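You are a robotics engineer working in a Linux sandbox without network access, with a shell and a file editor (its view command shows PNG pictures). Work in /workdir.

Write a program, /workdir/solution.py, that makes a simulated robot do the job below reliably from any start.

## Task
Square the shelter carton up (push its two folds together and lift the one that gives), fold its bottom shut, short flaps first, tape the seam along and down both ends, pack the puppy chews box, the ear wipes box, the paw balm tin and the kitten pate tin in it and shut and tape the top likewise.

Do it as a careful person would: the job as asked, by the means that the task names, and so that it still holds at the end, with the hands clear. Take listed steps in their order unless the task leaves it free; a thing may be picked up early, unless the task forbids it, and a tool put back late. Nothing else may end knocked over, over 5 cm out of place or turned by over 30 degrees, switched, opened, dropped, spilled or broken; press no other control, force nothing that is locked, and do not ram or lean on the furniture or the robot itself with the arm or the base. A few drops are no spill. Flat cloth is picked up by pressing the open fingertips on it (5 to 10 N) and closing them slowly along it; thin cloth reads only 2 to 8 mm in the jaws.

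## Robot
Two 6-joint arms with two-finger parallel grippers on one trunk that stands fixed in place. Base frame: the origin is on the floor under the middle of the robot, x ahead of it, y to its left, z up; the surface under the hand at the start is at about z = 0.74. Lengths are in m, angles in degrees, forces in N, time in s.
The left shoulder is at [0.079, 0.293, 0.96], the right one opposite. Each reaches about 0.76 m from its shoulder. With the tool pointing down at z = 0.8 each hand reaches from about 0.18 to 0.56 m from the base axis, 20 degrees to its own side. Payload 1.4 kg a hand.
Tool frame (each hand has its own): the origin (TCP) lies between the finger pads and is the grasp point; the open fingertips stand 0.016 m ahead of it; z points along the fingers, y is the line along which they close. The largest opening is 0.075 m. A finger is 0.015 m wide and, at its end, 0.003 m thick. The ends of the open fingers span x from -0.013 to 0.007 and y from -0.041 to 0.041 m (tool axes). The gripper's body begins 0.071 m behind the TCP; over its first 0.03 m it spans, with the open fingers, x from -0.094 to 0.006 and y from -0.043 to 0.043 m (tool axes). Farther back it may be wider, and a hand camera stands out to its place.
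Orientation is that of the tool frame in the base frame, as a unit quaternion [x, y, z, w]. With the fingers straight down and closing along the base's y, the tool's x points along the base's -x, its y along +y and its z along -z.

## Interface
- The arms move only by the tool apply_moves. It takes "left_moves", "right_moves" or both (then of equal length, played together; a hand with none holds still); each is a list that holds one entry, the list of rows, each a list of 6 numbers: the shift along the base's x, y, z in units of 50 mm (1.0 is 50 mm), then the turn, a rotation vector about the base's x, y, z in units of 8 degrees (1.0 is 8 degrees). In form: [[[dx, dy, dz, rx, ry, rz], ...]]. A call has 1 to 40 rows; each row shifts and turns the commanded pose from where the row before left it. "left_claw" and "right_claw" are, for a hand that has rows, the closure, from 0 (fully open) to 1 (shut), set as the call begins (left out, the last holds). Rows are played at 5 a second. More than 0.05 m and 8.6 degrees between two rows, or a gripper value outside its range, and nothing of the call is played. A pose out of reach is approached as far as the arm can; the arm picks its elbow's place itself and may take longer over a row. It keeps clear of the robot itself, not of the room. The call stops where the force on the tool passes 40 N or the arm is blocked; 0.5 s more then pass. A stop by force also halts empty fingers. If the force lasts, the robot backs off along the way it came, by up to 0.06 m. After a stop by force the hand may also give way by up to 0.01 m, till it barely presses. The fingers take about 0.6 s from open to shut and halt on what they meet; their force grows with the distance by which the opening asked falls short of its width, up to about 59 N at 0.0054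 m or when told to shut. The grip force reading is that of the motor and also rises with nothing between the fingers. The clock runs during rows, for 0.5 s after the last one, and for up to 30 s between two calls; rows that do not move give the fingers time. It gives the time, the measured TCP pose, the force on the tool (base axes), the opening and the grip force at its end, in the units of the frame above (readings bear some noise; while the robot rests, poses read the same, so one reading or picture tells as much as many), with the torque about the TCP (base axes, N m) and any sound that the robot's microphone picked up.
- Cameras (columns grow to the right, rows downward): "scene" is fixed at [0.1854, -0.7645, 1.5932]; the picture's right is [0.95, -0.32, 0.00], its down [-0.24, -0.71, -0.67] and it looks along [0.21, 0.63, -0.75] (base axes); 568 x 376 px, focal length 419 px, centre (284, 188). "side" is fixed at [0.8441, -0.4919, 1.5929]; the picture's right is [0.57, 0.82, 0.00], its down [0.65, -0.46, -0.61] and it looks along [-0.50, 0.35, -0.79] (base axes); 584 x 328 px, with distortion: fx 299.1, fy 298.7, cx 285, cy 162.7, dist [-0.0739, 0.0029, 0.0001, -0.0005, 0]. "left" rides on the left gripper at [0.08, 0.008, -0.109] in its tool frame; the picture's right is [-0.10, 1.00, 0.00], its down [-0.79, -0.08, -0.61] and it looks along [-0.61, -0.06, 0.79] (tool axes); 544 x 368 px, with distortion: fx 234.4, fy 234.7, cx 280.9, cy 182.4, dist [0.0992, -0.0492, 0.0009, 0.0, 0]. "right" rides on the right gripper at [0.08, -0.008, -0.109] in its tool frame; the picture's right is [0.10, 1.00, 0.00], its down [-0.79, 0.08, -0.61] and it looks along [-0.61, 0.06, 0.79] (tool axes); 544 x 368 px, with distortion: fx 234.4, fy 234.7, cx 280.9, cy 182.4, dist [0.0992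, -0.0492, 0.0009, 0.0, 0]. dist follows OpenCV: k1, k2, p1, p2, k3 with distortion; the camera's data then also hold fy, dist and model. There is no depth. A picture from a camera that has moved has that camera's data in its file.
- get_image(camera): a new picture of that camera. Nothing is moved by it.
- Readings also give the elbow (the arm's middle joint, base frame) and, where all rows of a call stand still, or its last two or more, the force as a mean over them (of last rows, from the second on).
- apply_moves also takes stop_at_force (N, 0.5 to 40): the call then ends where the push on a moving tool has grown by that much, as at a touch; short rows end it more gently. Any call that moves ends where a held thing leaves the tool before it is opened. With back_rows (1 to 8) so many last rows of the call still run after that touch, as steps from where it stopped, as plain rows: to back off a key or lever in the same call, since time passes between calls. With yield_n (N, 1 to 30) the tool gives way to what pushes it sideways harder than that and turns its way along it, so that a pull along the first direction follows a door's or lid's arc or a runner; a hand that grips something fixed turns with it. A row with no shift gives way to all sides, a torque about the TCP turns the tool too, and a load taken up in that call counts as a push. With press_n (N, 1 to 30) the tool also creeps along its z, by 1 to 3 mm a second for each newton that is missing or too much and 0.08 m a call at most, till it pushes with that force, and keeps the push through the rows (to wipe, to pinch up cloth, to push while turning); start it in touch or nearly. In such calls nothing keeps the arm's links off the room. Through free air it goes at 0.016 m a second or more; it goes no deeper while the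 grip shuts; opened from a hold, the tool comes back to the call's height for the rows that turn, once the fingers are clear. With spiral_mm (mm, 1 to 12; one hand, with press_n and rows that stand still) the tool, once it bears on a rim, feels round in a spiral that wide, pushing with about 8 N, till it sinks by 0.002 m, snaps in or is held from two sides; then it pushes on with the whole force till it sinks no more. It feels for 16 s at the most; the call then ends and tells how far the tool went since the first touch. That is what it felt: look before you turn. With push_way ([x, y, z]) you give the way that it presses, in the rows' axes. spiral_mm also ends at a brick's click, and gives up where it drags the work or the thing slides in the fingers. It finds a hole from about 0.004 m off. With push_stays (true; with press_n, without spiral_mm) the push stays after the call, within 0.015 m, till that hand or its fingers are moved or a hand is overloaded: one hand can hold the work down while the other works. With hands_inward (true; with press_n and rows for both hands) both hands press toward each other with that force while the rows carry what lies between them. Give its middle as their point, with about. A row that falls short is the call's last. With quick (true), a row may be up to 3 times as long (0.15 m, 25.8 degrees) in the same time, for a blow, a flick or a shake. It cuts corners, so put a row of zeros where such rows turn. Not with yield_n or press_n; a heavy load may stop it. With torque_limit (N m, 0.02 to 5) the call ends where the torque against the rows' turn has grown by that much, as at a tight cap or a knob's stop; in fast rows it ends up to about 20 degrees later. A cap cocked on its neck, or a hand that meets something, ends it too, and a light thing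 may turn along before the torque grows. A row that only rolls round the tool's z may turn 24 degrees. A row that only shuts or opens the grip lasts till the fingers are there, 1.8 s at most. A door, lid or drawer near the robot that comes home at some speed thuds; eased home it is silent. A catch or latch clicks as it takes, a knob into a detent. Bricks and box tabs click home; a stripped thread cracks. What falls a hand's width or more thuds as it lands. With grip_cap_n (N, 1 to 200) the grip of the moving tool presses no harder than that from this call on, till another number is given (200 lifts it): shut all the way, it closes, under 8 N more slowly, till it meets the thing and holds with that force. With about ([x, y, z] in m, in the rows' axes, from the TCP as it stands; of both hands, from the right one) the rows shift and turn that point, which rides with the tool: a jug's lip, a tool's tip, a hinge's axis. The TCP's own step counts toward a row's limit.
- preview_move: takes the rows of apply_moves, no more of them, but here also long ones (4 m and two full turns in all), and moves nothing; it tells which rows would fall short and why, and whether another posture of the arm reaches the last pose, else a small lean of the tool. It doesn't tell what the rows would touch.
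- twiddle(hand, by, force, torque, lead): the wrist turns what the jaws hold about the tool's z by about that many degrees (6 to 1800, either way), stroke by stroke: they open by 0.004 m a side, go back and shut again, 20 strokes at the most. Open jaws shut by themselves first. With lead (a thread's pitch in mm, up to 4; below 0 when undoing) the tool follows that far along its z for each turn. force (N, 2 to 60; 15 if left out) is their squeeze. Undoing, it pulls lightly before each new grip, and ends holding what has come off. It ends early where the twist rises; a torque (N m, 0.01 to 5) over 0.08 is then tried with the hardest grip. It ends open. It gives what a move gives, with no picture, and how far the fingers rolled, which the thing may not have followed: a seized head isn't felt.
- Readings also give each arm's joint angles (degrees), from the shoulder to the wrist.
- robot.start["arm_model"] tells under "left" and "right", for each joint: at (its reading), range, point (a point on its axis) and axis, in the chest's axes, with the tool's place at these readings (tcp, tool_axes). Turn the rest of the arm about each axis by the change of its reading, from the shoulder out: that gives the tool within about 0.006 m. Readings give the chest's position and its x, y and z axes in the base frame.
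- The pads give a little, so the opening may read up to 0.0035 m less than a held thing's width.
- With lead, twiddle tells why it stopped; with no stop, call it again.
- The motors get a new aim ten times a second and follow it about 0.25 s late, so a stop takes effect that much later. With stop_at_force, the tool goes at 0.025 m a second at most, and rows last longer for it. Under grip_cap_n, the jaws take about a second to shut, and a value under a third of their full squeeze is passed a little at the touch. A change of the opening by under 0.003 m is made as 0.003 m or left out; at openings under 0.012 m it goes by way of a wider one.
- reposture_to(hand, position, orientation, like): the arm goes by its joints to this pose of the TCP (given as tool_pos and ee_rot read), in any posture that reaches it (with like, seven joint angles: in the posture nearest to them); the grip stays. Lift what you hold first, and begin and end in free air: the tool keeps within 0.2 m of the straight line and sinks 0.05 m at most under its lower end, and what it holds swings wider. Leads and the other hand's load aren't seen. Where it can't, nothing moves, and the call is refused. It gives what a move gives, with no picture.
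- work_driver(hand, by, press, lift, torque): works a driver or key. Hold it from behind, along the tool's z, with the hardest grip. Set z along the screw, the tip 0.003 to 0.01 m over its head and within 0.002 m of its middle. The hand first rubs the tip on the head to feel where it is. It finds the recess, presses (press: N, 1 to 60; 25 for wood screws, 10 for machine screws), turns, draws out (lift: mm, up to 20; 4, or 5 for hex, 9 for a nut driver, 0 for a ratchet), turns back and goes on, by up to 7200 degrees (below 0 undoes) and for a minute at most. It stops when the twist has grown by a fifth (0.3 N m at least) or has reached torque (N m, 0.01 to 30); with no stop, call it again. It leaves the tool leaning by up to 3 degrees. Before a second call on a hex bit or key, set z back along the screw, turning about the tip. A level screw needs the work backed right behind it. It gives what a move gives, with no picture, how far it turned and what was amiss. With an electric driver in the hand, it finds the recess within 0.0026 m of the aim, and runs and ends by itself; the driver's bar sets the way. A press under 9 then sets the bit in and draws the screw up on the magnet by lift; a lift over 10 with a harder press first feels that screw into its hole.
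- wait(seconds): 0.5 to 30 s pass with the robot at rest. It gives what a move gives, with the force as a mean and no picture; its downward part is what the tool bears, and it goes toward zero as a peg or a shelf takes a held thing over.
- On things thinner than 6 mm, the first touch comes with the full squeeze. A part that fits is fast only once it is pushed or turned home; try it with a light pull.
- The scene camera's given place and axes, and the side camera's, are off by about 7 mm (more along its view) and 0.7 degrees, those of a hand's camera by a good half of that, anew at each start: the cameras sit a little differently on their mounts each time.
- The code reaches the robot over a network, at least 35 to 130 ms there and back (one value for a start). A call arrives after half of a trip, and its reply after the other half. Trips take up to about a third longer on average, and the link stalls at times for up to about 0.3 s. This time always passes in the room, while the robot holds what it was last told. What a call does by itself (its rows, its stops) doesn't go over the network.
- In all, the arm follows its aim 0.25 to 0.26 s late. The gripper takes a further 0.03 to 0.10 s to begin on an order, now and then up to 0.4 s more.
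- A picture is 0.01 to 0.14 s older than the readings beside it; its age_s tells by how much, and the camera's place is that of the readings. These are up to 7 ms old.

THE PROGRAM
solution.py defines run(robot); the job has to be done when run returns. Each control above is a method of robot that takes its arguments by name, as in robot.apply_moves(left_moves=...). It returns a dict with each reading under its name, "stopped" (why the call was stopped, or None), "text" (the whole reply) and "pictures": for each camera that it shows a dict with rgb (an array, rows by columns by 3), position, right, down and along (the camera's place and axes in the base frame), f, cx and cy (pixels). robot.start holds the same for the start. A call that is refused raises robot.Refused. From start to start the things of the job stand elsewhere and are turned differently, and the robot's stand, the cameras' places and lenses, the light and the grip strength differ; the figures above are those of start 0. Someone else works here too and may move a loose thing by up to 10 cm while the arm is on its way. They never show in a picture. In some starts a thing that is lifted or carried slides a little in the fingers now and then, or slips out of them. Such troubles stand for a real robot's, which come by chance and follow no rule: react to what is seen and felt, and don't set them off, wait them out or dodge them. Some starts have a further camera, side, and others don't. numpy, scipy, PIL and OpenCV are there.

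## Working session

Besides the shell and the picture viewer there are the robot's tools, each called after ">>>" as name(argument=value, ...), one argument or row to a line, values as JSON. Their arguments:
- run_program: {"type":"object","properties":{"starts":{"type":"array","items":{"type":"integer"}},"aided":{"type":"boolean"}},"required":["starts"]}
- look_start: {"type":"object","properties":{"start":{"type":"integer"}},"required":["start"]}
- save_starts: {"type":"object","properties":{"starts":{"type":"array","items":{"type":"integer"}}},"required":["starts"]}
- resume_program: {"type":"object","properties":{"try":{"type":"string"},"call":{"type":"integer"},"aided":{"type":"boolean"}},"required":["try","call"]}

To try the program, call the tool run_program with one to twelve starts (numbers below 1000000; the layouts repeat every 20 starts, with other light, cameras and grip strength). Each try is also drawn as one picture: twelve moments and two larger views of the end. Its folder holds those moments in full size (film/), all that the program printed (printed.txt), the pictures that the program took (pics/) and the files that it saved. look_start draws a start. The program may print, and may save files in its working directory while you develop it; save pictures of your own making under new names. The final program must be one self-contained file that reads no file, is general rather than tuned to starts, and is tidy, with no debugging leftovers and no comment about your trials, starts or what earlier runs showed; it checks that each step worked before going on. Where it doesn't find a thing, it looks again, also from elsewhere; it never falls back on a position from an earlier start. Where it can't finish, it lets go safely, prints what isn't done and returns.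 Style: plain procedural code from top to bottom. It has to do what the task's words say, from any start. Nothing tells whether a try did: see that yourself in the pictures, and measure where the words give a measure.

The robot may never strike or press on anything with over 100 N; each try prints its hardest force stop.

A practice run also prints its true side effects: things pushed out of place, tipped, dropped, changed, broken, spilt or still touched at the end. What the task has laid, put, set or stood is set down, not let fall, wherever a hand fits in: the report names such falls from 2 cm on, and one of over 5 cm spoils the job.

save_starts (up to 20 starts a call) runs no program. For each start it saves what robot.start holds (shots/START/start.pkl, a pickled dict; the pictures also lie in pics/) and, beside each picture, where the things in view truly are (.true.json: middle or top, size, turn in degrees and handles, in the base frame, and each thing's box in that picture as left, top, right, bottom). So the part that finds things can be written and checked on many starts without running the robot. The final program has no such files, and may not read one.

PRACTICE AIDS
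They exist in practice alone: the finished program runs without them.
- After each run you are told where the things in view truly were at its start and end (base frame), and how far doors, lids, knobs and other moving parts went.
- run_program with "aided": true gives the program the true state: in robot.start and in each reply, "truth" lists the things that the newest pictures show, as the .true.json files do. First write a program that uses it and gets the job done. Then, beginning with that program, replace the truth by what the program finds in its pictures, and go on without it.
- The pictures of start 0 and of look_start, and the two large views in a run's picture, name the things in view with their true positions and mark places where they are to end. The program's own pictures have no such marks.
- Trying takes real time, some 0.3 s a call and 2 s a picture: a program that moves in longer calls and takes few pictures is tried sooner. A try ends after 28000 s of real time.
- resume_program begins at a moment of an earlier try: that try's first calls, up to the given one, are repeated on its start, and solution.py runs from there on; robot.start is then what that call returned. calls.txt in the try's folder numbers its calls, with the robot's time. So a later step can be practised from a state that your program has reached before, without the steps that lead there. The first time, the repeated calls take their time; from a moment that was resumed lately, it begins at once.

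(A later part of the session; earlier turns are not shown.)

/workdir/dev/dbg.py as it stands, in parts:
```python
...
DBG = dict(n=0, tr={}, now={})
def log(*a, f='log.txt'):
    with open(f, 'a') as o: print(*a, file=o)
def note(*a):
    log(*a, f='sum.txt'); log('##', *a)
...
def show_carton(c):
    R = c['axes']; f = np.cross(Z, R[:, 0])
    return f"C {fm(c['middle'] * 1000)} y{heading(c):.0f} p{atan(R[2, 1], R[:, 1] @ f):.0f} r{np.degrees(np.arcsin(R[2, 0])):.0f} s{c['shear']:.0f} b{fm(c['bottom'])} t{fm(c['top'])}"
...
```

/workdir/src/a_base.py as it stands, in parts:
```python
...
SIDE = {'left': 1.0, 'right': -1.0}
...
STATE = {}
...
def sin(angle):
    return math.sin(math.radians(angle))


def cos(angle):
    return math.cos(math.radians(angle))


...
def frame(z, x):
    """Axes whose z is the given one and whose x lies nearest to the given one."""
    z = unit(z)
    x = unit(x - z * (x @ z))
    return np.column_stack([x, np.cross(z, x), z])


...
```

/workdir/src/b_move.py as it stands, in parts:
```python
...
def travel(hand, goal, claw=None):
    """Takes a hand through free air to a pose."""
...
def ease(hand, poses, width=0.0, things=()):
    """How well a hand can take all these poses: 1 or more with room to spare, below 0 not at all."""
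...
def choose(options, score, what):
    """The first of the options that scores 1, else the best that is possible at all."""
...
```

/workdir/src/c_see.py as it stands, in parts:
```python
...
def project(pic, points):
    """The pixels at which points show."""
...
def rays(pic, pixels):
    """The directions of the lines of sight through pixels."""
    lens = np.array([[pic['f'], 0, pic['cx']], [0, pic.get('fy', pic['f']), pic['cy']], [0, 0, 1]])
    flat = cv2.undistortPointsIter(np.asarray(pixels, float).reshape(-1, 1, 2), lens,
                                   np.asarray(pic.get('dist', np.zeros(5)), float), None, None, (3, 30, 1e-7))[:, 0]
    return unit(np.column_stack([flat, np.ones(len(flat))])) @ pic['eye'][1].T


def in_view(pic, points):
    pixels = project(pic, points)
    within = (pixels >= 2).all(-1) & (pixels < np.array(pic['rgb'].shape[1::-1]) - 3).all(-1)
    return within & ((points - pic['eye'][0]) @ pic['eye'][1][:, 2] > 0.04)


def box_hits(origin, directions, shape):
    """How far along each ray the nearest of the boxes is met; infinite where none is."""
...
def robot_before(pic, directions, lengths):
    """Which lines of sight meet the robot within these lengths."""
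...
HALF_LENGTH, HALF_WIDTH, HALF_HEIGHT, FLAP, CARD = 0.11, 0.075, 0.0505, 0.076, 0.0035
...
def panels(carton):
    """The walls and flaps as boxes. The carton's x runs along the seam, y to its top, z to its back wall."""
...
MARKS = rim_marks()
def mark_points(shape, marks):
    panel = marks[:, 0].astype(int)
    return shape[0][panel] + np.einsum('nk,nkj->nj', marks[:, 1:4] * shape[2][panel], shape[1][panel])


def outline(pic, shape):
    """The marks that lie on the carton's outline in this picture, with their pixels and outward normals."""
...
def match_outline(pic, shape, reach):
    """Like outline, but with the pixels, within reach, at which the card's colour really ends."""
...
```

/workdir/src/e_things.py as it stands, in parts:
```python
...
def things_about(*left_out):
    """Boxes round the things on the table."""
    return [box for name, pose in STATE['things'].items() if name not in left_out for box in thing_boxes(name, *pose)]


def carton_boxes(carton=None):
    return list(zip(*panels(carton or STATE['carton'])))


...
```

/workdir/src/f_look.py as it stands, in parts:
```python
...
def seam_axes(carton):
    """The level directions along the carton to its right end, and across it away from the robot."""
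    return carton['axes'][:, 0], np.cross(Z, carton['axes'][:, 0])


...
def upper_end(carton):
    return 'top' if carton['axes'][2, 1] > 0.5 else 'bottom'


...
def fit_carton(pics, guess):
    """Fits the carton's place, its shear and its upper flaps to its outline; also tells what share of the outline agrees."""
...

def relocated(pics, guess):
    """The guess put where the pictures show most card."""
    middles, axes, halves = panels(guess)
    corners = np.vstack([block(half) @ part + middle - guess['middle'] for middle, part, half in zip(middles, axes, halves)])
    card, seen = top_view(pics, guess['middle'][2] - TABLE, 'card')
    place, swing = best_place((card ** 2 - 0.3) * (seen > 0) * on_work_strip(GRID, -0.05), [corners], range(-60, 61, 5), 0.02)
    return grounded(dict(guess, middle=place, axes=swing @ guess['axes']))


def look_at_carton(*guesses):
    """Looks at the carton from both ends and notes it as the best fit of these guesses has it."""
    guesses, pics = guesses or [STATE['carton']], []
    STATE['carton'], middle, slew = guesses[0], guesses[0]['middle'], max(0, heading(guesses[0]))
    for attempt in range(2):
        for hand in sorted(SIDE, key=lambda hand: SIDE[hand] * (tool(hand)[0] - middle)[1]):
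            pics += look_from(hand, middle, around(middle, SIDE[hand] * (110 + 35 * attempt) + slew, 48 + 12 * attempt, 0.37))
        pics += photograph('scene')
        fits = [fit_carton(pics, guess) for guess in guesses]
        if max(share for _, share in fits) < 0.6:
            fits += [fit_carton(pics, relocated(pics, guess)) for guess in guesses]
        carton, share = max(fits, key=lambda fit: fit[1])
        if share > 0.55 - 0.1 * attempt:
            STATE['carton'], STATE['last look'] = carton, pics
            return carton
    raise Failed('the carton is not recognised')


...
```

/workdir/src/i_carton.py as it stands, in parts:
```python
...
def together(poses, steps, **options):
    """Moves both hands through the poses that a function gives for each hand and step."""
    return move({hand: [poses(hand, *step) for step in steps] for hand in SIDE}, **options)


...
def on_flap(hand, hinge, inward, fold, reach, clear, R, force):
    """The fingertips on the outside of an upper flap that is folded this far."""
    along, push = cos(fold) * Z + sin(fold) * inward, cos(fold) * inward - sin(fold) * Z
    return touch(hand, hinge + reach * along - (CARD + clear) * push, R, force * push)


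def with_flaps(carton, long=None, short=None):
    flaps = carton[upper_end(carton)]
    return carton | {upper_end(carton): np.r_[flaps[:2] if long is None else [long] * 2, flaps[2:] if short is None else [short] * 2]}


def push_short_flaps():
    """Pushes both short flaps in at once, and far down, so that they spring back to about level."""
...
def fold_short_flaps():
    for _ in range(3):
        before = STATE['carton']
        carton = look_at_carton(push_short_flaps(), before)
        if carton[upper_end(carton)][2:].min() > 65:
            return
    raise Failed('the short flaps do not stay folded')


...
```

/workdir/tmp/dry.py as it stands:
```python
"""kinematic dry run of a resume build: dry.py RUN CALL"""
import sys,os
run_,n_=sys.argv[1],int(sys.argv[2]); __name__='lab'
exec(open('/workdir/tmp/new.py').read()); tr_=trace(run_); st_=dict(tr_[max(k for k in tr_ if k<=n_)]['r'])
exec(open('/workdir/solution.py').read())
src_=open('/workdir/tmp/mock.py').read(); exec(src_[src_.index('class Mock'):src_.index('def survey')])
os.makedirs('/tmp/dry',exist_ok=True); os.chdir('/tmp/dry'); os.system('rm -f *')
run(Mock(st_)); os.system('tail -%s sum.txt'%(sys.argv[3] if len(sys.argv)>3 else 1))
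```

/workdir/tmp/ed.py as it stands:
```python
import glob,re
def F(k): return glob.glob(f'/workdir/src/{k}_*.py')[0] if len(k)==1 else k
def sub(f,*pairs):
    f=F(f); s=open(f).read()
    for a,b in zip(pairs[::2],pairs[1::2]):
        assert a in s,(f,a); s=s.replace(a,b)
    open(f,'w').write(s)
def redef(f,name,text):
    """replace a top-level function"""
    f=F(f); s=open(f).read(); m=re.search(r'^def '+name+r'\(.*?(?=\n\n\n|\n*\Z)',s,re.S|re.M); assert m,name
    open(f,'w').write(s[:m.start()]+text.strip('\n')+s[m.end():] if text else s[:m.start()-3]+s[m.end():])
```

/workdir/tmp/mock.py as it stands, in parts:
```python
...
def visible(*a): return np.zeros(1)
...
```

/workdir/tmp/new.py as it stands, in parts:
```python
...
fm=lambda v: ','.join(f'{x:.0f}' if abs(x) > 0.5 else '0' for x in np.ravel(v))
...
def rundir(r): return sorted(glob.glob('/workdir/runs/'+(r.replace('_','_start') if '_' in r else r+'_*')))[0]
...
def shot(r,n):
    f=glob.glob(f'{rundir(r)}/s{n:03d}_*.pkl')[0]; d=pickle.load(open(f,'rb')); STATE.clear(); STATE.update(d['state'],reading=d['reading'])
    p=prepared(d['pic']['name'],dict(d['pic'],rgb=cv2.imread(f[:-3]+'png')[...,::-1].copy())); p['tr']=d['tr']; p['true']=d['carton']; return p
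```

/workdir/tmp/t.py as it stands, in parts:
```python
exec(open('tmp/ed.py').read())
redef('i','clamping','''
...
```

```bash
cd /workdir; cat dev/dbg.py build.py dev/x_short.py; cat tmp/new.py
```

```text
# ================================================================ DEBUG LAYER (dev builds only)
import pickle, base64, sys, time, traceback
np.set_printoptions(precision=4, suppress=True, linewidth=200)
fm = lambda v: ','.join(f'{x:.0f}' if abs(x) > 0.5 else '0' for x in np.ravel(v))
DBG = dict(n=0, tr={}, now={})
def log(*a, f='log.txt'):
    with open(f, 'a') as o: print(*a, file=o)
def note(*a):
    log(*a, f='sum.txt'); log('##', *a)
def short(t): return t['name'].replace('shelter carton ', '')
def true_carton(tr):
    th = [tr[n]['now'] if n != 'back wall' else 180 - tr[n]['now'] for n in ('left wall', 'right wall', 'back wall') if n in tr]
    if not th: return None
    names = ['front', 'back', 'left', 'right']
    c = dict(middle=0 * Z, axes=np.eye(3), shear=th[0], **{e: np.array([(tr.get(f'{w} {e} flap') or DBG['tr'].get(f'{w} {e} flap') or {'now': 0})['now'] for w in names], float) for e in ('bottom', 'top')})
    mids = panels(c)[0]; A = []; B = []
    for i, w in enumerate(names):
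        for j, n in enumerate(('shelter carton' if w == 'front' else w + ' wall', w + ' bottom flap', w + ' top flap')):
            if n in tr: A.append(mids[3 * i + j]); B.append(tr[n]['centre'])
    if len(A) < 3: return None
    A = np.array(A); B = np.array(B)
    if np.linalg.svd(A - A.mean(0))[1][1] < 0.03: return None
    R = Rotation.align_vectors(B - B.mean(0), A - A.mean(0))[0].as_matrix()
    return dict(c, middle=B.mean(0) - R @ A.mean(0), axes=R)
def show_carton(c):
    R = c['axes']; f = np.cross(Z, R[:, 0])
    return f"C {fm(c['middle'] * 1000)} y{heading(c):.0f} p{atan(R[2, 1], R[:, 1] @ f):.0f} r{np.degrees(np.arcsin(R[2, 0])):.0f} s{c['shear']:.0f} b{fm(c['bottom'])} t{fm(c['top'])}"
def caller():
    names = [f.name for f in traceback.extract_stack()[:-2] if f.name not in ('move', 'together', 'g', 'grip', 'roll')]
    return names[-1]
def caller2(): return [f.name for f in traceback.extract_stack()[:-3] if f.name not in ('move', 'together', 'g', 'grip', 'roll', '<listcomp>')][-1]
pick0 = pick
def pick(name, *a):
    DBG.update(name=name, picking=1); r = pick0(name, *a); DBG['picking'] = 0
    (log if r else note)(f"   {DBG['n']} pick {name.split()[1]} {a[0]} {fm(a[1:])} {r}"); return r
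class Proxy:
    def __init__(s, r): s.r = r; s.start = r.start; s.Refused = r.Refused; s.keep(r.start)
    def keep(s, r):
        DBG['now'] = {short(t): t for t in r.get('truth') or []}
        for n in (*GOODS, 'red tape gun'):
            if n in DBG['now'] and 'arms' in STATE and 'left_tool_pos' in r:
                q = np.array(DBG['now'][n]['centre']); hs = [h for h in SIDE if len(STATE['held'][h]) and (len(STATE['held'][h]) > 8) == ('gun' in n) and (DBG.get('name') == n or 'gun' in n)]
                if hs:
                    p, R = true_pose(hs[0], joints_for(hs[0], *read_pose(hs[0], r))); q = R.T @ (q - p)
                was = DBG.setdefault('rel', {}).get(n)
                if not was or was[0] != hs or DBG.get('picking'): DBG['rel'][n] = hs, q
                elif np.linalg.norm(q - was[1]) > 0.011: (log if (caller2() == 'release' and np.linalg.norm(q - was[1]) < 0.022) or ('gun' in n and hs and np.linalg.norm(q - was[1]) < 0.016) or (not hs and n in GOODS and n not in STATE['things']) else note)(f"   *{DBG['n']} {caller2()} {n.split()[-2]} {'slid' if hs else 'moved'} {fm((q - was[1]) * 1000)}"); DBG['rel'][n] = hs, q
        DBG['tr'].update(DBG['now']); c = true_carton(DBG['now']); o = DBG.get('carton')
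        if c and o and caller2() in ('travel', 'pack', 'release', 'photograph', 'take_gun', 'lay_gun', 'pick') and (np.linalg.norm(c['middle'] - o['middle']) > 0.006 or abs(heading(c) - heading(o)) > 3): note(f"   *{DBG['n']} {caller2()} carton moved {fm((c['middle'] - o['middle']) * 1000)} y{heading(c) - heading(o):.0f}")
        if c: DBG['carton'] = c
        return c
    def apply_moves(s, **k):
        r = s.r.apply_moves(**k); DBG['n'] += 1; c = s.keep(r); o = f"{DBG['n']} {caller()}"
        for h in SIDE:
            if h + '_moves' in k:
                p, R = true_pose(h, joints_for(h, *read_pose(h, r)))
                o += f" |{h[0]} {fm((p + FINGER * R[:, 2]) * 1000)} F{fm(r[h + '_contact_force'])}" + (f" w{r[h + '_gripper_width'] * 1000:.0f}" if h + '_claw' in k else '')
        if c and show_carton(c) != DBG.get('said'): DBG['said'] = show_carton(c); o += ' | ' + DBG['said']
        log(o)
        odd = {a: b for a, b in r.items() if b and a not in ('text', 'clock', 'truth', 'pictures') and not a.startswith(('left_', 'right_', 'chest', 'left joints', 'right joints', 'stops so far', 'stopped in'))}
        if odd:
            text = ' '.join(f'{a}: {b}'[:70] for a, b in odd.items())
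            (log if list(odd) == ['heard'] and set(text[7:].split(', ')) <= {'rip', 'snap'} else note)(f"   !{DBG['n']} {caller()} {text}")
        with open('trace.pkl', 'ab') as f: pickle.dump(dict(n=DBG['n'], k=k, r={a: b for a, b in r.items() if a not in ('pictures', 'text')}), f)
        return r
    def get_image(s, **k):
        r = s.r.get_image(**k); DBG['n'] += 1; s.keep(r); return r
def spy(name, show):
    f = globals()[name]
    def g(*a, **k):
        r = f(*a, **k); t = show(r, *a)
        if t: note(f"   {DBG['n']} {t}")
        return r
    globals()[name] = g
def plain_state(): return {k: v for k, v in STATE.items() if k not in ('robot', 'reading', 'last look')}
def keep_pic(pic, *a):
    pickle.dump(dict(pic={k: v for k, v in pic.items() if k not in ('rgb', 'warm', 'light', 'green')}, state=plain_state(), tr=DBG['tr'], carton=DBG.get('carton'),
                     reading={a: b for a, b in STATE['reading'].items() if a not in ('pictures', 'text', 'truth')}), open(f"s{DBG['n']:03d}_{pic['name']}.pkl", 'wb'))
    cv2.imwrite(f"s{DBG['n']:03d}_{pic['name']}.png", pic['rgb'][..., ::-1])
def keep_state(*a):
    with open('states.pkl', 'ab') as f: pickle.dump((DBG['n'], None, plain_state()), f)
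def say_spot(r, pics, name, near, within):
    if within == 0.14 and not r: return
    t = DBG['tr'].get('red tape gun' if name == GUN else name)
    if not r: return f'spot {name} FAILED'
    p, R = STATE['things'][name]
    if not t: return f'spot {name.split()[1]} {r:.2f} {fm(p[:2] * 1000)}'
    e = (p - t['centre'])[:2] * 1000; a = 0 if name.endswith('tin') else wrap(atan(R[1, 0], R[0, 0]) - t['yaw'], 90)
    text = f"spot {name.split()[1]} {r:.2f} err {fm(e)} a{a:.0f}"
    if r < 0.6 or np.abs(e).max() > 9 or abs(a) > 5: return text
    log('##', text)
def say_carton(c, *a):
    t = DBG.get('carton'); end = upper_end(c)
    if not t: return f"look {DBG.get('share', 0):.2f} " + show_carton(c)
    sh = DBG.pop('share', 0); text = f"look {sh:.2f} err {fm((c['middle'] - t['middle']) * 1000)} y{heading(c) - heading(t):.0f} s{c['shear'] - t['shear']:.0f} f{fm(c[end] - t[end])} TRUE {show_carton(t)}"
    if not a and not sh: return text.split(' y')[0]
    if sh < 0.6 or np.abs(c['middle'] - t['middle']).max() > 0.008 or abs(heading(c) - heading(t)) > 3 or abs(c['shear'] - t['shear']) > 4: return text
    log('##', text)
spy('prepared', keep_pic); spy('move', keep_state); spy('spot', say_spot); spy('look_at_carton', say_carton)
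spy('bare_spots', lambda r, *a: r and f'bare {r}'); spy('in_carton', lambda r, n: not r and 'not seen in carton')
spy('fit_carton', lambda r, *a: DBG.update(share=max(r[1], DBG.get('share', 0))))
spy('calibrate', lambda r, *a: f'calibrated {r:.2f} ' + say_carton(STATE['carton']))
FIRST, LAST, RESUME, EXTRA = 0, 99, None, None
def run(robot):
    robot = Proxy(robot)
    if RESUME:
        options = pickle.loads(base64.b64decode(RESUME))
        _, DBG['n'], state = min(options, key=lambda o: abs(o[0] - robot.start['clock'])); STATE.update(state, robot=robot, reading=robot.start)
    else: begin(robot)
    try:
        for k, (name, f) in list(enumerate(job()))[FIRST:LAST + 1]:
            with open('states.pkl', 'ab') as o: pickle.dump((DBG['n'], k, plain_state()), o)
            log(f"## {k} {name} @{DBG['n']} t{STATE['reading']['clock']:.0f}"); print(f"[{k}@{DBG['n']}]", end='', file=open('sum.txt', 'a')); f()
        with open('states.pkl', 'ab') as o: pickle.dump((DBG['n'], LAST + 1, plain_state()), o)
        if EXTRA: EXTRA()
        note(f"END @{DBG['n']} t{STATE['reading']['clock']:.0f}")
    except Exception as e:
        note(f"FAIL @{DBG['n']} {e!r} " + '<'.join(x.name + ':' + str(x.lineno) for x in traceback.extract_tb(e.__traceback__)[-1:0:-1] if x.name != 'g'))
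"""build.py final | build.py LAST [extra.py] | build.py LAST [extra.py] from=RUN step=K (or call=N first=K)"""
import sys,glob,pickle,base64,re,py_compile
a=[x for x in sys.argv[1:] if '=' not in x]; o=dict(x.split('=') for x in sys.argv[1:] if '=' in x)
s=''.join(open(f).read() for f in sorted(glob.glob('/workdir/src/*.py')))
def states(d):
    with open(d+'/states.pkl','rb') as f:
        while True:
            try: yield pickle.load(f)
            except EOFError: return
if a[0]!='final':
    s+=open('/workdir/dev/dbg.py').read()+f'LAST = {a[0]}\n'
    if 'from' in o:
        opts=[]
        for i,name in enumerate(o['from'].split(',')):
          for d in sorted(glob.glob('/workdir/runs/'+(name.replace('_','_start') if '_' in name else name+'_*'))):
            hit=[e for e in states(d) if (e[1]==int(o['step']) if 'step' in o else e[0]==int(o['call'].split(',')[i]))]
            if not hit: continue
            n,k,st=hit[-1]; clock=[float(l.split()[1]) for l in open(d+'/calls.txt') if l.startswith(f'{n} ')][0]
            opts.append((clock,n,st)); print('resume',d.split('/')[-1],'call',n)
        s+=f"FIRST = {o.get('first',o.get('step',99))}\nRESUME = {base64.b64encode(pickle.dumps(opts))!r}\n"
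    for f in a[1:]: s+=open(f).read()
open('/workdir/solution.py','w').write(s); py_compile.compile('/workdir/solution.py',doraise=True)
def EXTRA():
    carton = STATE['carton']; along, across = seam_axes(carton)
    outward = carton['axes'] @ [sin(carton['shear']), 0, -cos(carton['shear'])]
    for width, tilt, aside in ((0.012, 52, 0.5), (0.0, 38, 2.0), (0.0, 52, 0.5)):
        def poses(hand, fold, force, clear=0.0):
            forward = 0.15; inward = SIDE[hand] * outward
            R = frame(-cos(tilt) * Z + sin(tilt) * inward + forward * across, -inward - aside * across)
            hinge = carton['middle'] - SIDE[hand] * HALF_LENGTH * along + (HALF_HEIGHT - CARD) * Z + (0.08 * forward - 0.024) * across
            return on_flap(hand, hinge, inward, fold, 0.055, clear + 0.012 * abs(R[:, 0] @ inward) + abs(R[:, 1] @ inward) * width / 2, R, force)
        note('variant', width, tilt, aside)
        for hand in SIDE: travel(hand, poses(hand, 0, 0, 0.03), claw=claw_for(width))
        for step in ((0, 0), (1, 1), (4, 1.5), (8, 2.5)):
            together(poses, [step], step=0.006); c = DBG['carton']
            note(step, show_carton(c).split(' t')[0], *(fm(STATE['reading'][h + '_contact_force']) for h in SIDE))
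            if c['shear'] < 76: break
        together(poses, [(0, 0, 0.03)], step=0.01)
        carton = STATE['carton'] = dict(DBG['carton']); along, across = seam_axes(carton); outward = carton['axes'] @ [sin(carton['shear']), 0, -cos(carton['shear'])]
import pickle, json, glob, sys, os, time
for f in sorted(glob.glob('/workdir/src/*.py')): exec(open(f).read())
np.set_printoptions(precision=4, suppress=True, linewidth=200)
fm=lambda v: ','.join(f'{x:.0f}' if abs(x) > 0.5 else '0' for x in np.ravel(v))
def load_start(s): return pickle.load(open(f'/workdir/shots/{s}/start.pkl','rb'))
def start_truth(s):
    d={}
    for f in glob.glob(f'/workdir/shots/{s}/pics/*.true.json'):
        for t in json.load(open(f))['things']: d[t['name'].replace('shelter carton ','')]=t
    return d
class Fake: pass
def fresh(st):
    r=Fake(); r.start=st; STATE.clear()
    STATE.update(robot=r,reading=st,arms={h:dict(offsets=np.zeros(6),shift=np.zeros(3)) for h in SIDE},mounts={n:np.zeros(6) for n in st['pictures']},held={h:np.zeros((0,4)) for h in SIDE},aim={h:read_pose(h,st) for h in SIDE},things={})
def old_shot(f):
    f=f.rsplit('.',1)[0]; d=pickle.load(open(f+'.pkl','rb')); p=d['pic']; p['rgb']=cv2.imread(f+'.png')[...,::-1].copy(); STATE['reading']=d['last']; return prepared(f.split('_')[-1],p)
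def rundir(r): return sorted(glob.glob('/workdir/runs/'+(r.replace('_','_start') if '_' in r else r+'_*')))[0]
def stream(f):
    with open(f,'rb') as o:
        while True:
            try: yield pickle.load(o)
            except EOFError: return
def trace(r): return {e['n']:e for e in stream(rundir(r)+'/trace.pkl')}
def at_call(r,n):
    st=[e for e in stream(rundir(r)+'/states.pkl') if e[0]<=n][-1][2]; tr=trace(r); STATE.clear(); STATE.update(st,reading=tr[max(k for k in tr if k<=n)]['r'])
def shot(r,n):
    f=glob.glob(f'{rundir(r)}/s{n:03d}_*.pkl')[0]; d=pickle.load(open(f,'rb')); STATE.clear(); STATE.update(d['state'],reading=d['reading'])
    p=prepared(d['pic']['name'],dict(d['pic'],rgb=cv2.imread(f[:-3]+'png')[...,::-1].copy())); p['tr']=d['tr']; p['true']=d['carton']; return p
```

```bash
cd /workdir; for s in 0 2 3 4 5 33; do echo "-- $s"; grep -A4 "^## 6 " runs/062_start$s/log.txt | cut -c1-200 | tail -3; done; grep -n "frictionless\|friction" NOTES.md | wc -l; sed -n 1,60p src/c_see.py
```

```text
-- 0
112 travel |r 402,-320,967 F-1,1,2 w0 | C 406,-171,866 y-1 p-90 r0 s87 b1,0,0,0 t1,0,0,0
113 push_short_flaps |l 398,-85,864 F-1,-2,1 |r 408,-253,865 F-1,3,5 | C 406,-171,866 y-0 p-90 r0 s87 b0,0,156,154 t1,0,0,0
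114 push_short_flaps |l 398,-72,966 F1,0,0 |r 407,-268,965 F0,0,0 | C 406,-171,866 y-1 p-90 r-0 s87 b0,0,87,88 t1,0,0,0
-- 2
113 travel |r 395,-313,970 F2,-1,0 w0 | C 378,-166,866 y7 p-90 r0 s86 b0,0,0,0 t0,0,0,0
114 push_short_flaps |l 351,-78,864 F0,-2,1 |r 393,-243,868 F-1,5,6 | C 378,-160,867 y8 p-90 r-0 s87 b-2,-2,156,154 t0,0,0,0
115 push_short_flaps |l 350,-65,968 F2,-1,0 |r 393,-262,968 F-1,0,-1 | C 378,-164,866 y7 p-90 r-0 s87 b-2,-1,87,86 t0,1,0,0
-- 3
111 travel |r 395,-319,970 F-2,1,-1 w0 | C 407,-165,866 y0 p-90 r0 s86 b0,0,0,0 t1,0,0,0
112 push_short_flaps |l 396,-82,866 F0,-1,2 |r 400,-252,868 F-1,4,4 | C 407,-163,866 y0 p-90 r-0 s87 b-2,-2,156,155 t1,0,0,0
113 push_short_flaps |l 395,-70,968 F1,0,1 |r 398,-268,969 F0,0,0 | C 407,-163,866 y0 p-90 r-0 s87 b-2,-2,92,93 t1,0,0,0
-- 4
122 travel |r 427,-315,969 F0,2,0 w0 | C 409,-167,866 y7 p-90 r0 s86 b1,0,0,0 t1,0,0,0
123 push_short_flaps |l 388,-86,877 F-4,3,16 |r 422,-258,863 F0,1,0 | C 414,-157,866 y67 p-90 r-0 s13 b0,3,1,-2 t-1,0,0,-1
124 push_short_flaps |l 385,-68,966 F1,0,0 |r 424,-262,969 F1,0,0 | C 383,-146,866 y75 p-90 r-0 s47 b0,1,1,0 t-1,-1,0,-1
-- 5
102 travel |r 385,-322,968 F-1,1,-1 w0 | C 410,-170,866 y-4 p-90 r-0 s91 b0,0,0,0 t1,0,0,0
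103 push_short_flaps |l 403,-87,865 F-2,-3,3 |r 389,-255,866 F0,3,3 | C 410,-171,866 y-4 p-90 r-0 s91 b0,0,154,156 t1,0,0,0
104 push_short_flaps |l 404,-71,965 F1,0,0 |r 389,-269,969 F1,0,0 | C 410,-171,866 y-4 p-90 r-0 s90 b0,0,86,86 t1,0,0,0
-- 33
100 travel |r 420,-318,970 F0,1,-1 w0
101 push_short_flaps |l 393,-84,865 F-1,-3,5 |r 416,-253,867 F0,4,4 | C 409,-165,866 y5 p-90 r-0 s88 b0,0,155,155 t1,0,0,0
102 push_short_flaps |l 390,-70,965 F1,-1,1 |r 417,-268,968 F0,1,-1 | C 409,-165,866 y5 p-90 r-0 s88 b0,0,86,86 t1,0,0,0
8


# ---------------------------------------------------------------- pictures

CELL = 0.005
GRID = np.stack(np.meshgrid(np.arange(0.0, 0.8, CELL), np.arange(-0.8, 0.6, CELL), indexing='ij'), -1)


def prepared(name, raw):
    """A picture with its colour channels, its camera's true pose and the arms' places at that moment."""
    pic = dict(raw, name=name)
    logs = np.log(cv2.GaussianBlur(raw['rgb'].astype(np.float32), (0, 0), 0.6) + 3)
    warm, pic['light'] = logs[..., 0] - logs[..., 2], logs.mean(2)
    counts, edges = np.histogram(warm[pic['light'] > 4.2], np.arange(-0.2, 0.34, 0.01))
    pic['warm'] = warm - np.float32(edges[np.convolve(counts, np.ones(5), 'same').argmax()] + 0.005)
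    pic['green'] = logs[..., 1] - (logs[..., 0] + logs[..., 2]) / 2
    pic['told'] = np.array(raw['position']), np.column_stack([raw['right'], raw['down'], raw['along']])
    pic['joints'] = {hand: joints_for(hand, *read_pose(hand, STATE['reading'])) for hand in SIDE}
    pic['widths'] = {hand: opening(hand) for hand in SIDE}
    pic['held'] = dict(STATE['held'])
    return located(pic)


def located(pic):
    """The picture with the camera and the arms where the present calibration puts them."""
    name, (place, axes) = pic['name'], pic['told']
    tools = {hand: true_pose(hand, pic['joints'][hand]) for hand in SIDE}
    if name in SIDE:
        p, R = chain(name, pic['joints'][name])[:2]
        place, axes = tools[name][0] + tools[name][1] @ R.T @ (place - p), tools[name][1] @ R.T @ axes
    balls = [part for hand in SIDE
             for part in (arm_balls(hand, *tools[hand], pic['widths'][hand]), placed(pic['held'][hand], *tools[hand]))]
    return dict(pic, eye=nudged(place, axes, STATE['mounts'][name]), balls=np.vstack(balls))


def photograph(*names):
    return [prepared(name, STATE['robot'].get_image(camera=name)['pictures'][name]) for name in names]


def fixed_cameras():
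    return [name for name in STATE['mounts'] if name not in SIDE]


def project(pic, points):
    """The pixels at which points show."""
    d = (points - pic['eye'][0]) @ pic['eye'][1]
    depth = np.maximum(d[..., 2], 1e-3)
    x, y = d[..., 0] / depth, d[..., 1] / depth
    k1, k2, p1, p2, k3 = pic.get('dist', np.zeros(5))
    r2 = np.minimum(x * x + y * y, 2.4)
    gain = 1 + k1 * r2 + k2 * r2 ** 2 + k3 * r2 ** 3 + 2 * (p1 * np.clip(y, -2, 2) + p2 * np.clip(x, -2, 2))
    return np.stack([pic['cx'] + pic['f'] * (x * gain + p2 * r2), pic['cy'] + pic.get('fy', pic['f']) * (y * gain + p1 * r2)], -1)


def rays(pic, pixels):
    """The directions of the lines of sight through pixels."""
    lens = np.array([[pic['f'], 0, pic['cx']], [0, pic.get('fy', pic['f']), pic['cy']], [0, 0, 1]])
    flat = cv2.undistortPointsIter(np.asarray(pixels, float).reshape(-1, 1, 2), lens,
                                   np.asarray(pic.get('dist', np.zeros(5)), float), None, None, (3, 30, 1e-7))[:, 0]
    return unit(np.column_stack([flat, np.ones(len(flat))])) @ pic['eye'][1].T
```

```bash
cd /workdir; sed -n 60,227p src/c_see.py; grep -h "push_short\|push_long" runs/062_start{0,3,33}/log.txt | grep "p90\|p89\|p91" | sed 's/|l.*| C/ C/' | cut -c1-110
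```

```text
    return unit(np.column_stack([flat, np.ones(len(flat))])) @ pic['eye'][1].T


def in_view(pic, points):
    pixels = project(pic, points)
    within = (pixels >= 2).all(-1) & (pixels < np.array(pic['rgb'].shape[1::-1]) - 3).all(-1)
    return within & ((points - pic['eye'][0]) @ pic['eye'][1][:, 2] > 0.04)


def box_hits(origin, directions, shape):
    """How far along each ray the nearest of the boxes is met; infinite where none is."""
    o = np.einsum('bkj,bj->bk', shape[1], origin - shape[0])
    d = np.einsum('bkj,nj->nbk', shape[1], directions) + 1e-12
    low, high = (-shape[2] - o) / d, (shape[2] - o) / d
    near, far = np.minimum(low, high).max(2), np.maximum(low, high).min(2)
    return np.where((near < far) & (near > 0), near, np.inf).min(1)


def robot_before(pic, directions, lengths):
    """Which lines of sight meet the robot within these lengths."""
    offsets, radii = pic['balls'][:, :3] - pic['eye'][0], pic['balls'][:, 3]
    apart = np.linalg.norm(offsets, axis=1) > radii + 0.03
    offsets, radii = offsets[apart], radii[apart] + 0.006
    along = directions @ offsets.T
    meets = ((offsets ** 2).sum(1) - along ** 2 < radii ** 2) & (along > 0) & (along < lengths[:, None])
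    return meets.any(1) | (box_hits(pic['eye'][0], directions, boxes(*TRUNK)) < lengths)


def visible(pic, points):
    """Which points lie in the picture and are not hidden by the robot."""
    seen = in_view(pic, points)
    sight = points[seen] - pic['eye'][0]
    seen[seen] = ~robot_before(pic, unit(sight), np.linalg.norm(sight, axis=1))
    return seen


def sample(image, pixels):
    pixels = np.asarray(pixels, np.float32).reshape(len(pixels), -1, 2)
    return cv2.remap(image, pixels[..., 0], pixels[..., 1], cv2.INTER_LINEAR, borderMode=cv2.BORDER_REPLICATE)


def colour_mask(pic, colour, pale=False):
    """Where a picture shows a colour; with pale, also where a tin's gloss has washed it out."""
    warm, green = pic['warm'], pic['green']
    if colour == 'card':
        return (np.abs(warm - 0.53) < 0.1) & (green > 0.02) & (green < 0.14)
    if colour == 'table':
        return (np.abs(warm) < 0.13) & (green > 0.025) & (green < 0.14) & (pic['light'] > 3.9)
    if colour == 'any':
        return (np.abs(warm) > 0.25) | (np.abs(green - 0.05) > 0.15)
    if colour == 'red':
        return (warm > 0.6) & (green < -0.22 * warm)
    if colour == 'amber':
        return (warm > 0.8) & (green > 0.12 * warm)
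    if colour == 'orange':
        return (warm > (0.3 if pale else 0.68)) & (green > -0.12 * warm) & (green < 0.12 * warm - 0.025 * pale)
    if colour == 'purple':
        return (green < -0.18) & (warm < 0.3 * green) & (warm > 1.6 * green)
    if colour == 'green':
        return (green > 0.24) & (warm < 0.3 * green) & (warm > -0.8 * green)
    return (warm < (-0.25 if pale else -0.4)) & (np.abs(green) < -0.2 * warm)


def top_view(pics, height, *colours):
    """Maps of a level plane: for each colour the share of the pictures that show it there, then how many see the place."""
    points = np.column_stack([GRID.reshape(-1, 2), np.full(GRID[..., 0].size, TABLE + height)])
    seen, votes = np.zeros(len(points), np.float32), np.zeros((len(colours), len(points)), np.float32)
    for pic in pics:
        shown = visible(pic, points)
        seen += shown
        columns, rows = project(pic, points[shown]).round().astype(int).T
        for vote, colour in zip(votes, colours):
            vote[shown] += colour_mask(pic, colour)[rows, columns]
    return [plan.reshape(GRID.shape[:2]) for plan in (*(votes / np.maximum(seen, 1)), seen)]


def disc(radius):
    return cv2.getStructuringElement(cv2.MORPH_ELLIPSE, (2 * round(radius / CELL) + 1,) * 2)


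def viewing(eye, target, up):
    """The tool pose at which the hand's camera stands at eye and sees target clear of the fingers."""
    R = frame(target - eye, up) @ turn(20 * Y)
    return eye - R @ [0.08, 0, -0.109], R


# ---------------------------------------------------------------- carton model

HALF_LENGTH, HALF_WIDTH, HALF_HEIGHT, FLAP, CARD = 0.11, 0.075, 0.0505, 0.076, 0.0035
FRONT, BACK, LEFT, RIGHT = range(4)


def panels(carton):
    """The walls and flaps as boxes. The carton's x runs along the seam, y to its top, z to its back wall."""
    shear = carton['shear']
    slant, outward = vec(cos(shear), 0, sin(shear)), vec(sin(shear), 0, -cos(shear))
    walls = [(-HALF_WIDTH * slant, X, -Z, HALF_LENGTH, HALF_HEIGHT, 0.0013),
             (HALF_WIDTH * slant, X, Z, HALF_LENGTH, HALF_HEIGHT, 0.0013),
             (-HALF_LENGTH * X, slant, -outward, HALF_WIDTH, HALF_HEIGHT - CARD, 0.004),
             (HALF_LENGTH * X, slant, outward, HALF_WIDTH, HALF_HEIGHT - CARD, 0.004)]
    parts = []
    for (middle, run, out, length, height, inset), bottom, top in zip(walls, carton['bottom'], carton['top']):
        parts.append((middle + CARD / 2 * out, (run, Y, out), (length + 0.001, height, CARD / 2)))
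        for up, fold in ((-Y, bottom), (Y, top)):
            along, face = cos(fold) * up - sin(fold) * out, cos(fold) * out + sin(fold) * up
            parts.append((middle + height * up + FLAP / 2 * along + CARD / 2 * face, (run, along, face),
                          (length - inset, FLAP / 2, CARD / 2)))
    middles, axes, halves = boxes(*parts)
    return [middles @ carton['axes'].T + carton['middle'], axes @ carton['axes'].T, halves]


def rim_marks():
    """Marks on the rims of the panels: the panel, the place in its half sizes and the axis that the rim runs along."""
    marks = []
    for panel, side, face in itertools.product(range(12), (-1, 1), (-1, 1)):
        marks += [(panel, s, side, face, 0) for s in np.linspace(-0.9, 0.9, 24 if panel < 6 else 16)]
        marks += [(panel, side, s, face, 1) for s in np.linspace(-0.9, 0.9, 9)]
    return np.array(marks)


MARKS = rim_marks()


def mark_points(shape, marks):
    panel = marks[:, 0].astype(int)
    return shape[0][panel] + np.einsum('nk,nkj->nj', marks[:, 1:4] * shape[2][panel], shape[1][panel])


def outline(pic, shape):
    """The marks that lie on the carton's outline in this picture, with their pixels and outward normals."""
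    marks = MARKS[visible(pic, mark_points(shape, MARKS))]
    points, panel = mark_points(shape, marks), marks[:, 0].astype(int)
    pixels = project(pic, points)
    if not len(marks):
        return marks, pixels, pixels
    run = project(pic, points + 0.001 * shape[1][panel, marks[:, 4].astype(int)]) - pixels
    normals = unit(run[:, ::-1] * [1, -1] + 1e-9)
    normals *= np.sign(((pixels - project(pic, 0.99 * points + 0.01 * shape[0][panel])) * normals).sum(1))[:, None]
    free = np.ones(len(marks), bool)
    for beyond in (0.2, 2.0, 4.0):
        free &= np.isinf(box_hits(pic['eye'][0], rays(pic, pixels + beyond * normals), shape))
    return marks[free], pixels[free], normals[free]


def match_outline(pic, shape, reach):
    """Like outline, but with the pixels, within reach, at which the card's colour really ends."""
    marks, pixels, normals = outline(pic, shape)
    if not len(marks):
        return marks, pixels, normals
    steps = np.arange(-reach - 3, reach + 3.1, 0.5)
    warm = sample(pic['warm'], pixels[:, None] + steps[:, None] * normals[:, None]) - 0.53
    inner, here, after, outer = warm[:, :-12], warm[:, 6:-6], warm[:, 7:-5], warm[:, 12:]
    level = (inner + outer) / 2
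    crosses = (here >= level) & (after < level) & (np.abs(inner) < 0.15) & (outer < -0.3)
    places = steps[6:-6] + 0.5 * (here - level) / np.maximum(here - after, 1e-6)
    nearest = np.where(crosses, np.abs(places), np.inf).argmin(1)
    found = crosses.any(1)
    return marks[found], (pixels + places[np.arange(len(marks)), nearest, None] * normals)[found], normals[found]


def outline_misfit(pic, shape, match):
    marks, pixels, normals = match
    return ((project(pic, mark_points(shape, marks)) - pixels) * normals).sum(1)


def shifted(carton, change):
    """The carton shifted on the table and turned about its middle."""
    return dict(carton, middle=carton['middle'] + [change[0], change[1], 0], axes=turn(change[2] * Z) @ carton['axes'])
312 push_short_flaps  C 410,-171,793 y5 p90 r0 s90 b90,90,90,90 t0,1,139,149
313 push_short_flaps  C 410,-171,793 y5 p90 r-0 s90 b90,90,90,90 t0,1,79,84
321 push_short_flaps  C 409,-171,793 y5 p90 r0 s90 b90,90,90,90 t0,1,139,149
322 push_short_flaps  C 409,-171,792 y5 p90 r0 s90 b90,90,90,90 t0,1,82,88
330 push_short_flaps  C 409,-171,792 y5 p90 r0 s90 b90,90,90,90 t0,1,139,149
331 push_short_flaps  C 409,-171,792 y5 p90 r0 s90 b90,90,90,90 t0,1,84,90
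339 push_long_flaps  C 409,-171,792 y5 p90 r-0 s90 b90,90,90,90 t90,90,90,90
340 push_long_flaps  C 409,-171,792 y5 p90 r-0 s90 b90,90,90,90 t48,48,87,90
411 push_short_flaps  C 404,-167,792 y-3 p90 r0 s90 b90,90,90,90 t0,0,139,139
412 push_short_flaps  C 404,-167,793 y-3 p90 r0 s90 b90,90,90,90 t0,0,79,79
420 push_long_flaps  C 404,-176,792 y-4 p90 r0 s90 b90,90,90,90 t4,12,79,79
421 push_long_flaps  C 414,-166,792 y-8 p90 r0 s90 b90,90,90,90 t2,4,79,79
429 push_long_flaps  C 410,-168,792 y-12 p90 r-0 s90 b90,90,90,90 t7,14,79,79
430 push_long_flaps  C 414,-174,792 y-10 p90 r0 s90 b90,90,90,90 t4,14,79,79
438 push_long_flaps  C 417,-153,792 y-32 p90 r0 s90 b90,90,90,90 t6,13,79,79
439 push_long_flaps  C 422,-158,792 y-29 p90 r0 s90 b90,90,90,90 t5,12,79,79
293 push_short_flaps  C 412,-172,793 y3 p90 r0 s90 b90,90,90,90 t1,1,139,149
294 push_short_flaps  C 412,-171,793 y3 p90 r-0 s90 b90,90,90,90 t1,1,79,84
302 push_short_flaps  C 412,-172,793 y3 p90 r0 s90 b90,90,90,90 t1,1,139,149
303 push_short_flaps  C 412,-172,792 y3 p90 r-0 s90 b90,90,90,90 t1,1,82,88
311 push_short_flaps  C 412,-172,793 y3 p90 r0 s90 b90,90,90,90 t1,1,139,149
312 push_short_flaps  C 412,-172,792 y3 p90 r-0 s90 b90,90,90,90 t1,1,84,90
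```

```bash
cd /workdir; ls runs/062_start33/s29[5-9]* runs/062_start33/s30[0-9]* | grep png; cat > tmp/t1.py <<'E'
exec(open('tmp/new.py').read())
fs=sorted(glob.glob(rundir('062_33')+'/s*.pkl')); ns=[int(f.split('/')[-1][1:4]) for f in fs if f.split('/')[-1][1].isdigit()]
ns=[n for n in ns if 294<n<301]; pics=[shot('062_33',n) for n in ns]; print(ns)
c=STATE['carton']; out=[]
for g in (with_flaps(c,0.,82.),with_flaps(c,0.,0.)):
    f,s=fit_carton(pics,g); print(s,f['top'],[len(outline(p,panels(f))[0]) for p in pics],[len(match_outline(p,panels(f),4)[0]) for p in pics])
    row=[]
    for p in pics[:2]:
        im=p['rgb'][...,::-1].copy()
        for q in outline(p,panels(f))[1]: cv2.circle(im,tuple(q.round().astype(int)),1,(0,0,255),-1)
        for q in match_outline(p,panels(f),4)[1]: cv2.circle(im,tuple(q.round().astype(int)),1,(0,255,0),-1)
        row.append(im[20:330,100:460])
    out.append(np.hstack(row))
cv2.imwrite('tmp/o.png',np.vstack(out))
E
python3 tmp/t1.py
```

```text
runs/062_start33/s296_left.png
runs/062_start33/s298_right.png
runs/062_start33/s299_scene.png
runs/062_start33/s305_left.png
runs/062_start33/s307_right.png
runs/062_start33/s308_scene.png
[296, 298, 299]
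0.723342939481268 [ 1.8988  1.5733 83.715  87.5142] [123, 131, 92] [93, 85, 87]
0.7437722419928826 [ 1.9578  2.0028  0.     -0.078 ] [96, 106, 78] [60, 73, 73]
```

View /workdir/tmp/o.png

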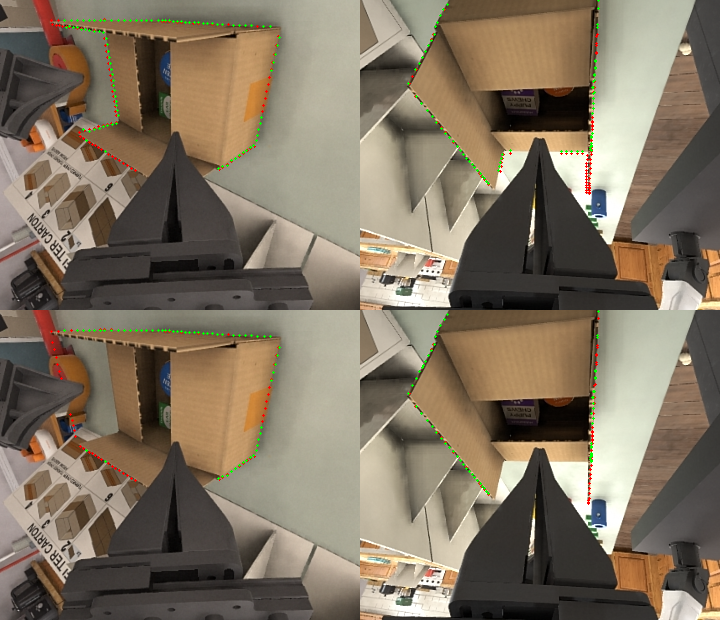

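```bash
cd /workdir; cat > tmp/t1.py <<'E'
exec(open('tmp/new.py').read())
pics=[shot('062_33',n) for n in (296,298,299)]
c=with_flaps(STATE['carton'],0.,0.); sh=panels(c)
for p in pics:
    for panel in (8,11):
        m=MARKS[(MARKS[:,0]==panel)&(MARKS[:,2]==1)&(MARKS[:,4]==0)]; P=mark_points(sh,m); o=outline(p,sh)[0]
        print(p['name'],panel,len(m),in_view(p,P).sum(),visible(p,P).sum(),((o[:,0]==panel)&(o[:,2]==1)).sum(),fm(project(p,P).mean(0)))
f,s=fit_carton(pics,c); sh=panels(f); print(f['top'],f['shear'])
for p in pics:
    o=outline(p,sh)[0]; print([((o[:,0]==panel)&(o[:,2]==1)).sum() for panel in (8,11)])
E
python3 tmp/t1.py
```

```text
left 8 32 32 16 0 283,144
left 11 32 32 26 13 166,102
right 8 32 32 2 1 283,213
right 11 32 32 32 0 237,99
scene 8 32 32 0 0 227,169
scene 11 32 32 22 0 293,241
[ 1.9578  2.0028  0.     -0.078 ] 89.03665547208792
[np.int64(0), np.int64(11)]
[np.int64(0), np.int64(0)]
[np.int64(0), np.int64(0)]
```

```bash
cd /workdir; cp -r src bak/src_05; cat > tmp/e1.py <<'E'
exec(open('tmp/ed.py').read())
sub('f','''def relocated(pics, guess):''','''def card_covered(pics, carton):
    """By how much card outweighs all else in those parts of the pictures that this carton would cover."""
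    total = 0
    for pic in pics:
        rows, columns = np.indices(pic['warm'].shape)[:, ::5, ::5].reshape(2, -1)
        sights = rays(pic, np.column_stack([columns, rows]))
        lengths = box_hits(pic['eye'][0], sights, panels(carton))
        covered = np.isfinite(lengths)
        covered[covered] = ~robot_before(pic, sights[covered], lengths[covered])
        total += np.sign(pic['warm'][rows, columns][covered] - 0.35).sum()
    return total


def relocated(pics, guess):''','''        carton, share = max(fits, key=lambda fit: fit[1])
        if share > 0.55 - 0.1 * attempt:
            STATE['carton'], STATE['last look'] = carton, pics
            return carton
''','''        fits = [carton for carton, share in fits if share > 0.55 - 0.1 * attempt]
        if fits:
            STATE['carton'], STATE['last look'] = max(fits, key=lambda carton: card_covered(pics, carton)), pics
            return STATE['carton']
''')
E
python3 tmp/e1.py; cat > tmp/t1.py <<'E'
exec(open('tmp/new.py').read())
import re
def one(r):
    out=[]
    ns=sorted(int(f.split('/')[-1][1:4]) for f in glob.glob(rundir(r)+'/s*_scene.pkl')); al=sorted(int(f.split('/')[-1][1:4]) for f in glob.glob(rundir(r)+'/s[0-9]*.pkl'))
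    L={int(l.split()[0]):l.split()[1] for l in open(rundir(r)+'/log.txt') if l[0].isdigit()}
    for n in ns:
        w=L.get(n-5)
        if w not in('push_short_flaps','push_long_flaps','lay_gun'): continue
        pics=[shot(r,k) for k in (n-3,n-1,n)]; c=STATE['carton']; t=pics[-1]['true']; e=upper_end(c)
        gs={'push_short_flaps':(with_flaps(c,0.,82.),with_flaps(c,0.,0.)),'push_long_flaps':(with_flaps(c,44.),with_flaps(c,0.)),'lay_gun':(with_flaps(c,90.),with_flaps(c,50.))}[w]
        o=f'{r} {n} T{fm(t[e])}'
        for g in gs:
            f,s=fit_carton(pics,g); o+=f' | {s:.2f} {card_covered(pics,f):.0f} {fm(f[e])}'
        out.append(o)
    return '\n'.join(out)
from multiprocessing import Pool
print('\n'.join(Pool(4).map(one,['062_0','062_3','062_33','062_5'])))
E
OMP_NUM_THREADS=1 python3 tmp/t1.py; nproc
```

```text
062_0 119 T0,0,87,88 | 0.70 2266 1,1,84,83 | 0.64 2119 0,1,0,-1
062_0 128 T46,48,88,88 | 0.85 1954 48,47,87,84 | 0.69 1722 3,20,88,84
062_0 186 T90,90,90,90 | 0.83 2090 86,99,90,91 | 0.70 2022 49,71,90,90
062_0 318 T0,1,79,84 | 0.75 1948 2,0,83,88 | 0.76 1944 2,1,0,0
062_0 327 T0,1,82,88 | 0.80 1895 2,0,83,88 | 0.82 1883 2,0,0,-1
062_0 336 T0,1,84,90 | 0.80 1891 1,0,83,88 | 0.72 1890 1,1,0,-1
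062_0 345 T48,48,87,90 | 0.78 1688 47,49,86,90 | 0.46 1456 23,0,85,90
062_0 404 T90,90,90,90 | 0.72 1734 90,100,92,91 | 0.50 1614 54,47,92,90
062_0 452 T90,90,90,90 | 0.78 1763 90,100,92,92 | 0.55 1636 46,57,92,90
062_3 118 T-2,-2,92,93 | 0.66 2647 -1,-2,84,88 | 0.58 2523 -1,-2,0,4
062_3 127 T47,47,88,88 | 0.85 1894 47,46,83,93 | 0.61 1596 3,16,86,91
062_3 185 T90,90,90,90 | 0.80 2134 90,105,90,92 | 0.67 2061 60,60,90,90
062_3 238 T90,90,90,90 | 0.77 2156 90,101,90,91 | 0.68 2097 62,69,90,90
062_3 285 T90,90,90,90 | 0.77 2280 90,106,90,92 | 0.69 2199 53,69,90,90
062_3 417 T0,0,79,79 | 0.77 2181 1,1,84,88 | 0.75 2052 1,1,0,0
062_3 426 T2,4,79,79 | 0.59 1491 44,36,86,92 | 0.79 1930 4,3,87,95
062_3 435 T4,5,79,79 | 0.17 1469 30,36,87,95 | 0.58 1972 6,5,89,98
062_3 444 T5,5,79,79 | 0.63 1869 6,44,91,100 | 0.74 2069 5,6,92,101
062_33 58 T0,0,0,0 | 0.16 1844 90,90,0,0 | 0.14 2498 50,49,0,0
062_33 107 T0,0,86,86 | 0.78 2363 1,0,84,85 | 0.73 2311 1,0,0,8
062_33 116 T47,47,88,88 | 0.82 2063 48,46,85,87 | 0.54 1915 6,25,85,87
062_33 175 T90,90,90,90 | 0.77 2183 95,104,90,93 | 0.74 2123 46,72,90,90
062_33 299 T1,1,79,84 | 0.72 1998 2,2,84,88 | 0.74 1911 2,2,0,0
062_33 308 T1,1,82,88 | 0.74 1997 2,2,83,88 | 0.78 1908 2,3,0,0
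062_33 317 T1,1,84,90 | 0.75 1977 2,2,83,88 | 0.75 1881 2,2,0,0
062_5 58 T0,0,0,0 | 0.16 1947 90,90,0,0 | 0.21 2349 50,49,0,0
062_5 109 T0,0,86,86 | 0.88 2219 1,1,84,86 | 0.81 2172 1,1,0,8
062_5 118 T48,47,87,87 | 0.79 1903 46,46,84,89 | 0.50 1725 13,21,84,89
062_5 176 T90,90,90,90 | 0.75 1936 95,97,90,91 | 0.62 1840 47,60,90,90
062_5 223 T90,90,90,90 | 0.74 1937 90,97,90,91 | 0.65 1830 47,65,90,90
2
```

```bash
cd /workdir; cat > tmp/e1.py <<'E'
exec(open('tmp/ed.py').read())
redef('i','push_short_flaps','''def push_short_flaps(deepest, seconds):
    """Pushes both short flaps in at once, and holds them far down for a while, so that they spring back to about level.

    The push begins with the side of the fingers, which does not slide on the card."""
    carton = STATE['carton']
    along, across = seam_axes(carton)
    outward = carton['axes'] @ [sin(carton['shear']), 0, -cos(carton['shear'])]

    def poses(hand, fold, force, clear=0.0, style=None):
        forward, last_roll = style or styles[hand]
        tilt, roll = np.interp(fold, (110, 135, 165), (37, 30, 12)), np.interp(fold, (30, 75), (65, last_roll))
        inward = SIDE[hand] * outward
        R = frame(-cos(tilt) * Z + sin(tilt) * inward + forward * across, -cos(roll) * inward - sin(roll) * across)
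        hinge = carton['middle'] - SIDE[hand] * HALF_LENGTH * along + (HALF_HEIGHT - CARD) * Z + (0.08 * forward - 0.024) * across * min(1, fold / 75)
        return on_flap(hand, hinge, inward, fold, 0.055, clear + np.interp(fold, (0, 60, 90, 150), (0.005, 0.001, 0.002, 0.006)), R, force)

    push = [(0, 0), (5, 1.5)] + [(fold, 3.5) for fold in range(15, deepest, 15)] + [(deepest, 4)]
    walls = things_about() + carton_boxes()[:6]
    styles = {hand: choose(itertools.product((0.15, 0.3, 0.0, 0.45, -0.15, 0.6), (27, 11, 42)),
                           lambda style: ease(hand, [poses(hand, fold, force, style=style) for fold, force in push[::-2] + [(0, 0)]], things=walls),
                           'fold the short flaps') for hand in SIDE}
    for hand in SIDE:
        travel(hand, poses(hand, 0, 0, 0.03), claw=1)
    together(poses, push, step=0.008, pause=5 * seconds)
    together(poses, [(fold, 0) for fold in (135, 110, 90, 70, 50, 20)], step=0.012)
    return with_flaps(carton, short=85.0)
''')
sub('i','push_short_flaps(), before',"push_short_flaps(*{'bottom': (160, 2), 'top': (148, 15)}[upper_end(before)]), before")
E
python3 tmp/e1.py; cat > dev/x_short.py <<'E'
def EXTRA():
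    for a in ([(160, 2)] if upper_end(STATE['carton']) == 'bottom' else [(148, 10), (148, 10), (148, 20), (148, 30)]):
        push_short_flaps(*a); note(a, show_carton(DBG['carton']))
E
python3 build.py 0 dev/x_short.py from=062_4,062_33 call=120,290; grep -h "^## 16\|^29[012] " runs/062_start33/log.txt | cut -c1-80; python3 tmp/dry.py 062_4 120 | tail -3;  python3 tmp/dry.py 062_33 290 | tail -3
```

```text
resume 062_start4 call 120
resume 062_start33 call 290
## 16 fold the short top flaps @290 t643
291 travel |l 387,-21,898 F0,0,1 w0
292 travel |r 412,-324,897 F0,1,0 w0
END @124 t263
END @315 t775
```

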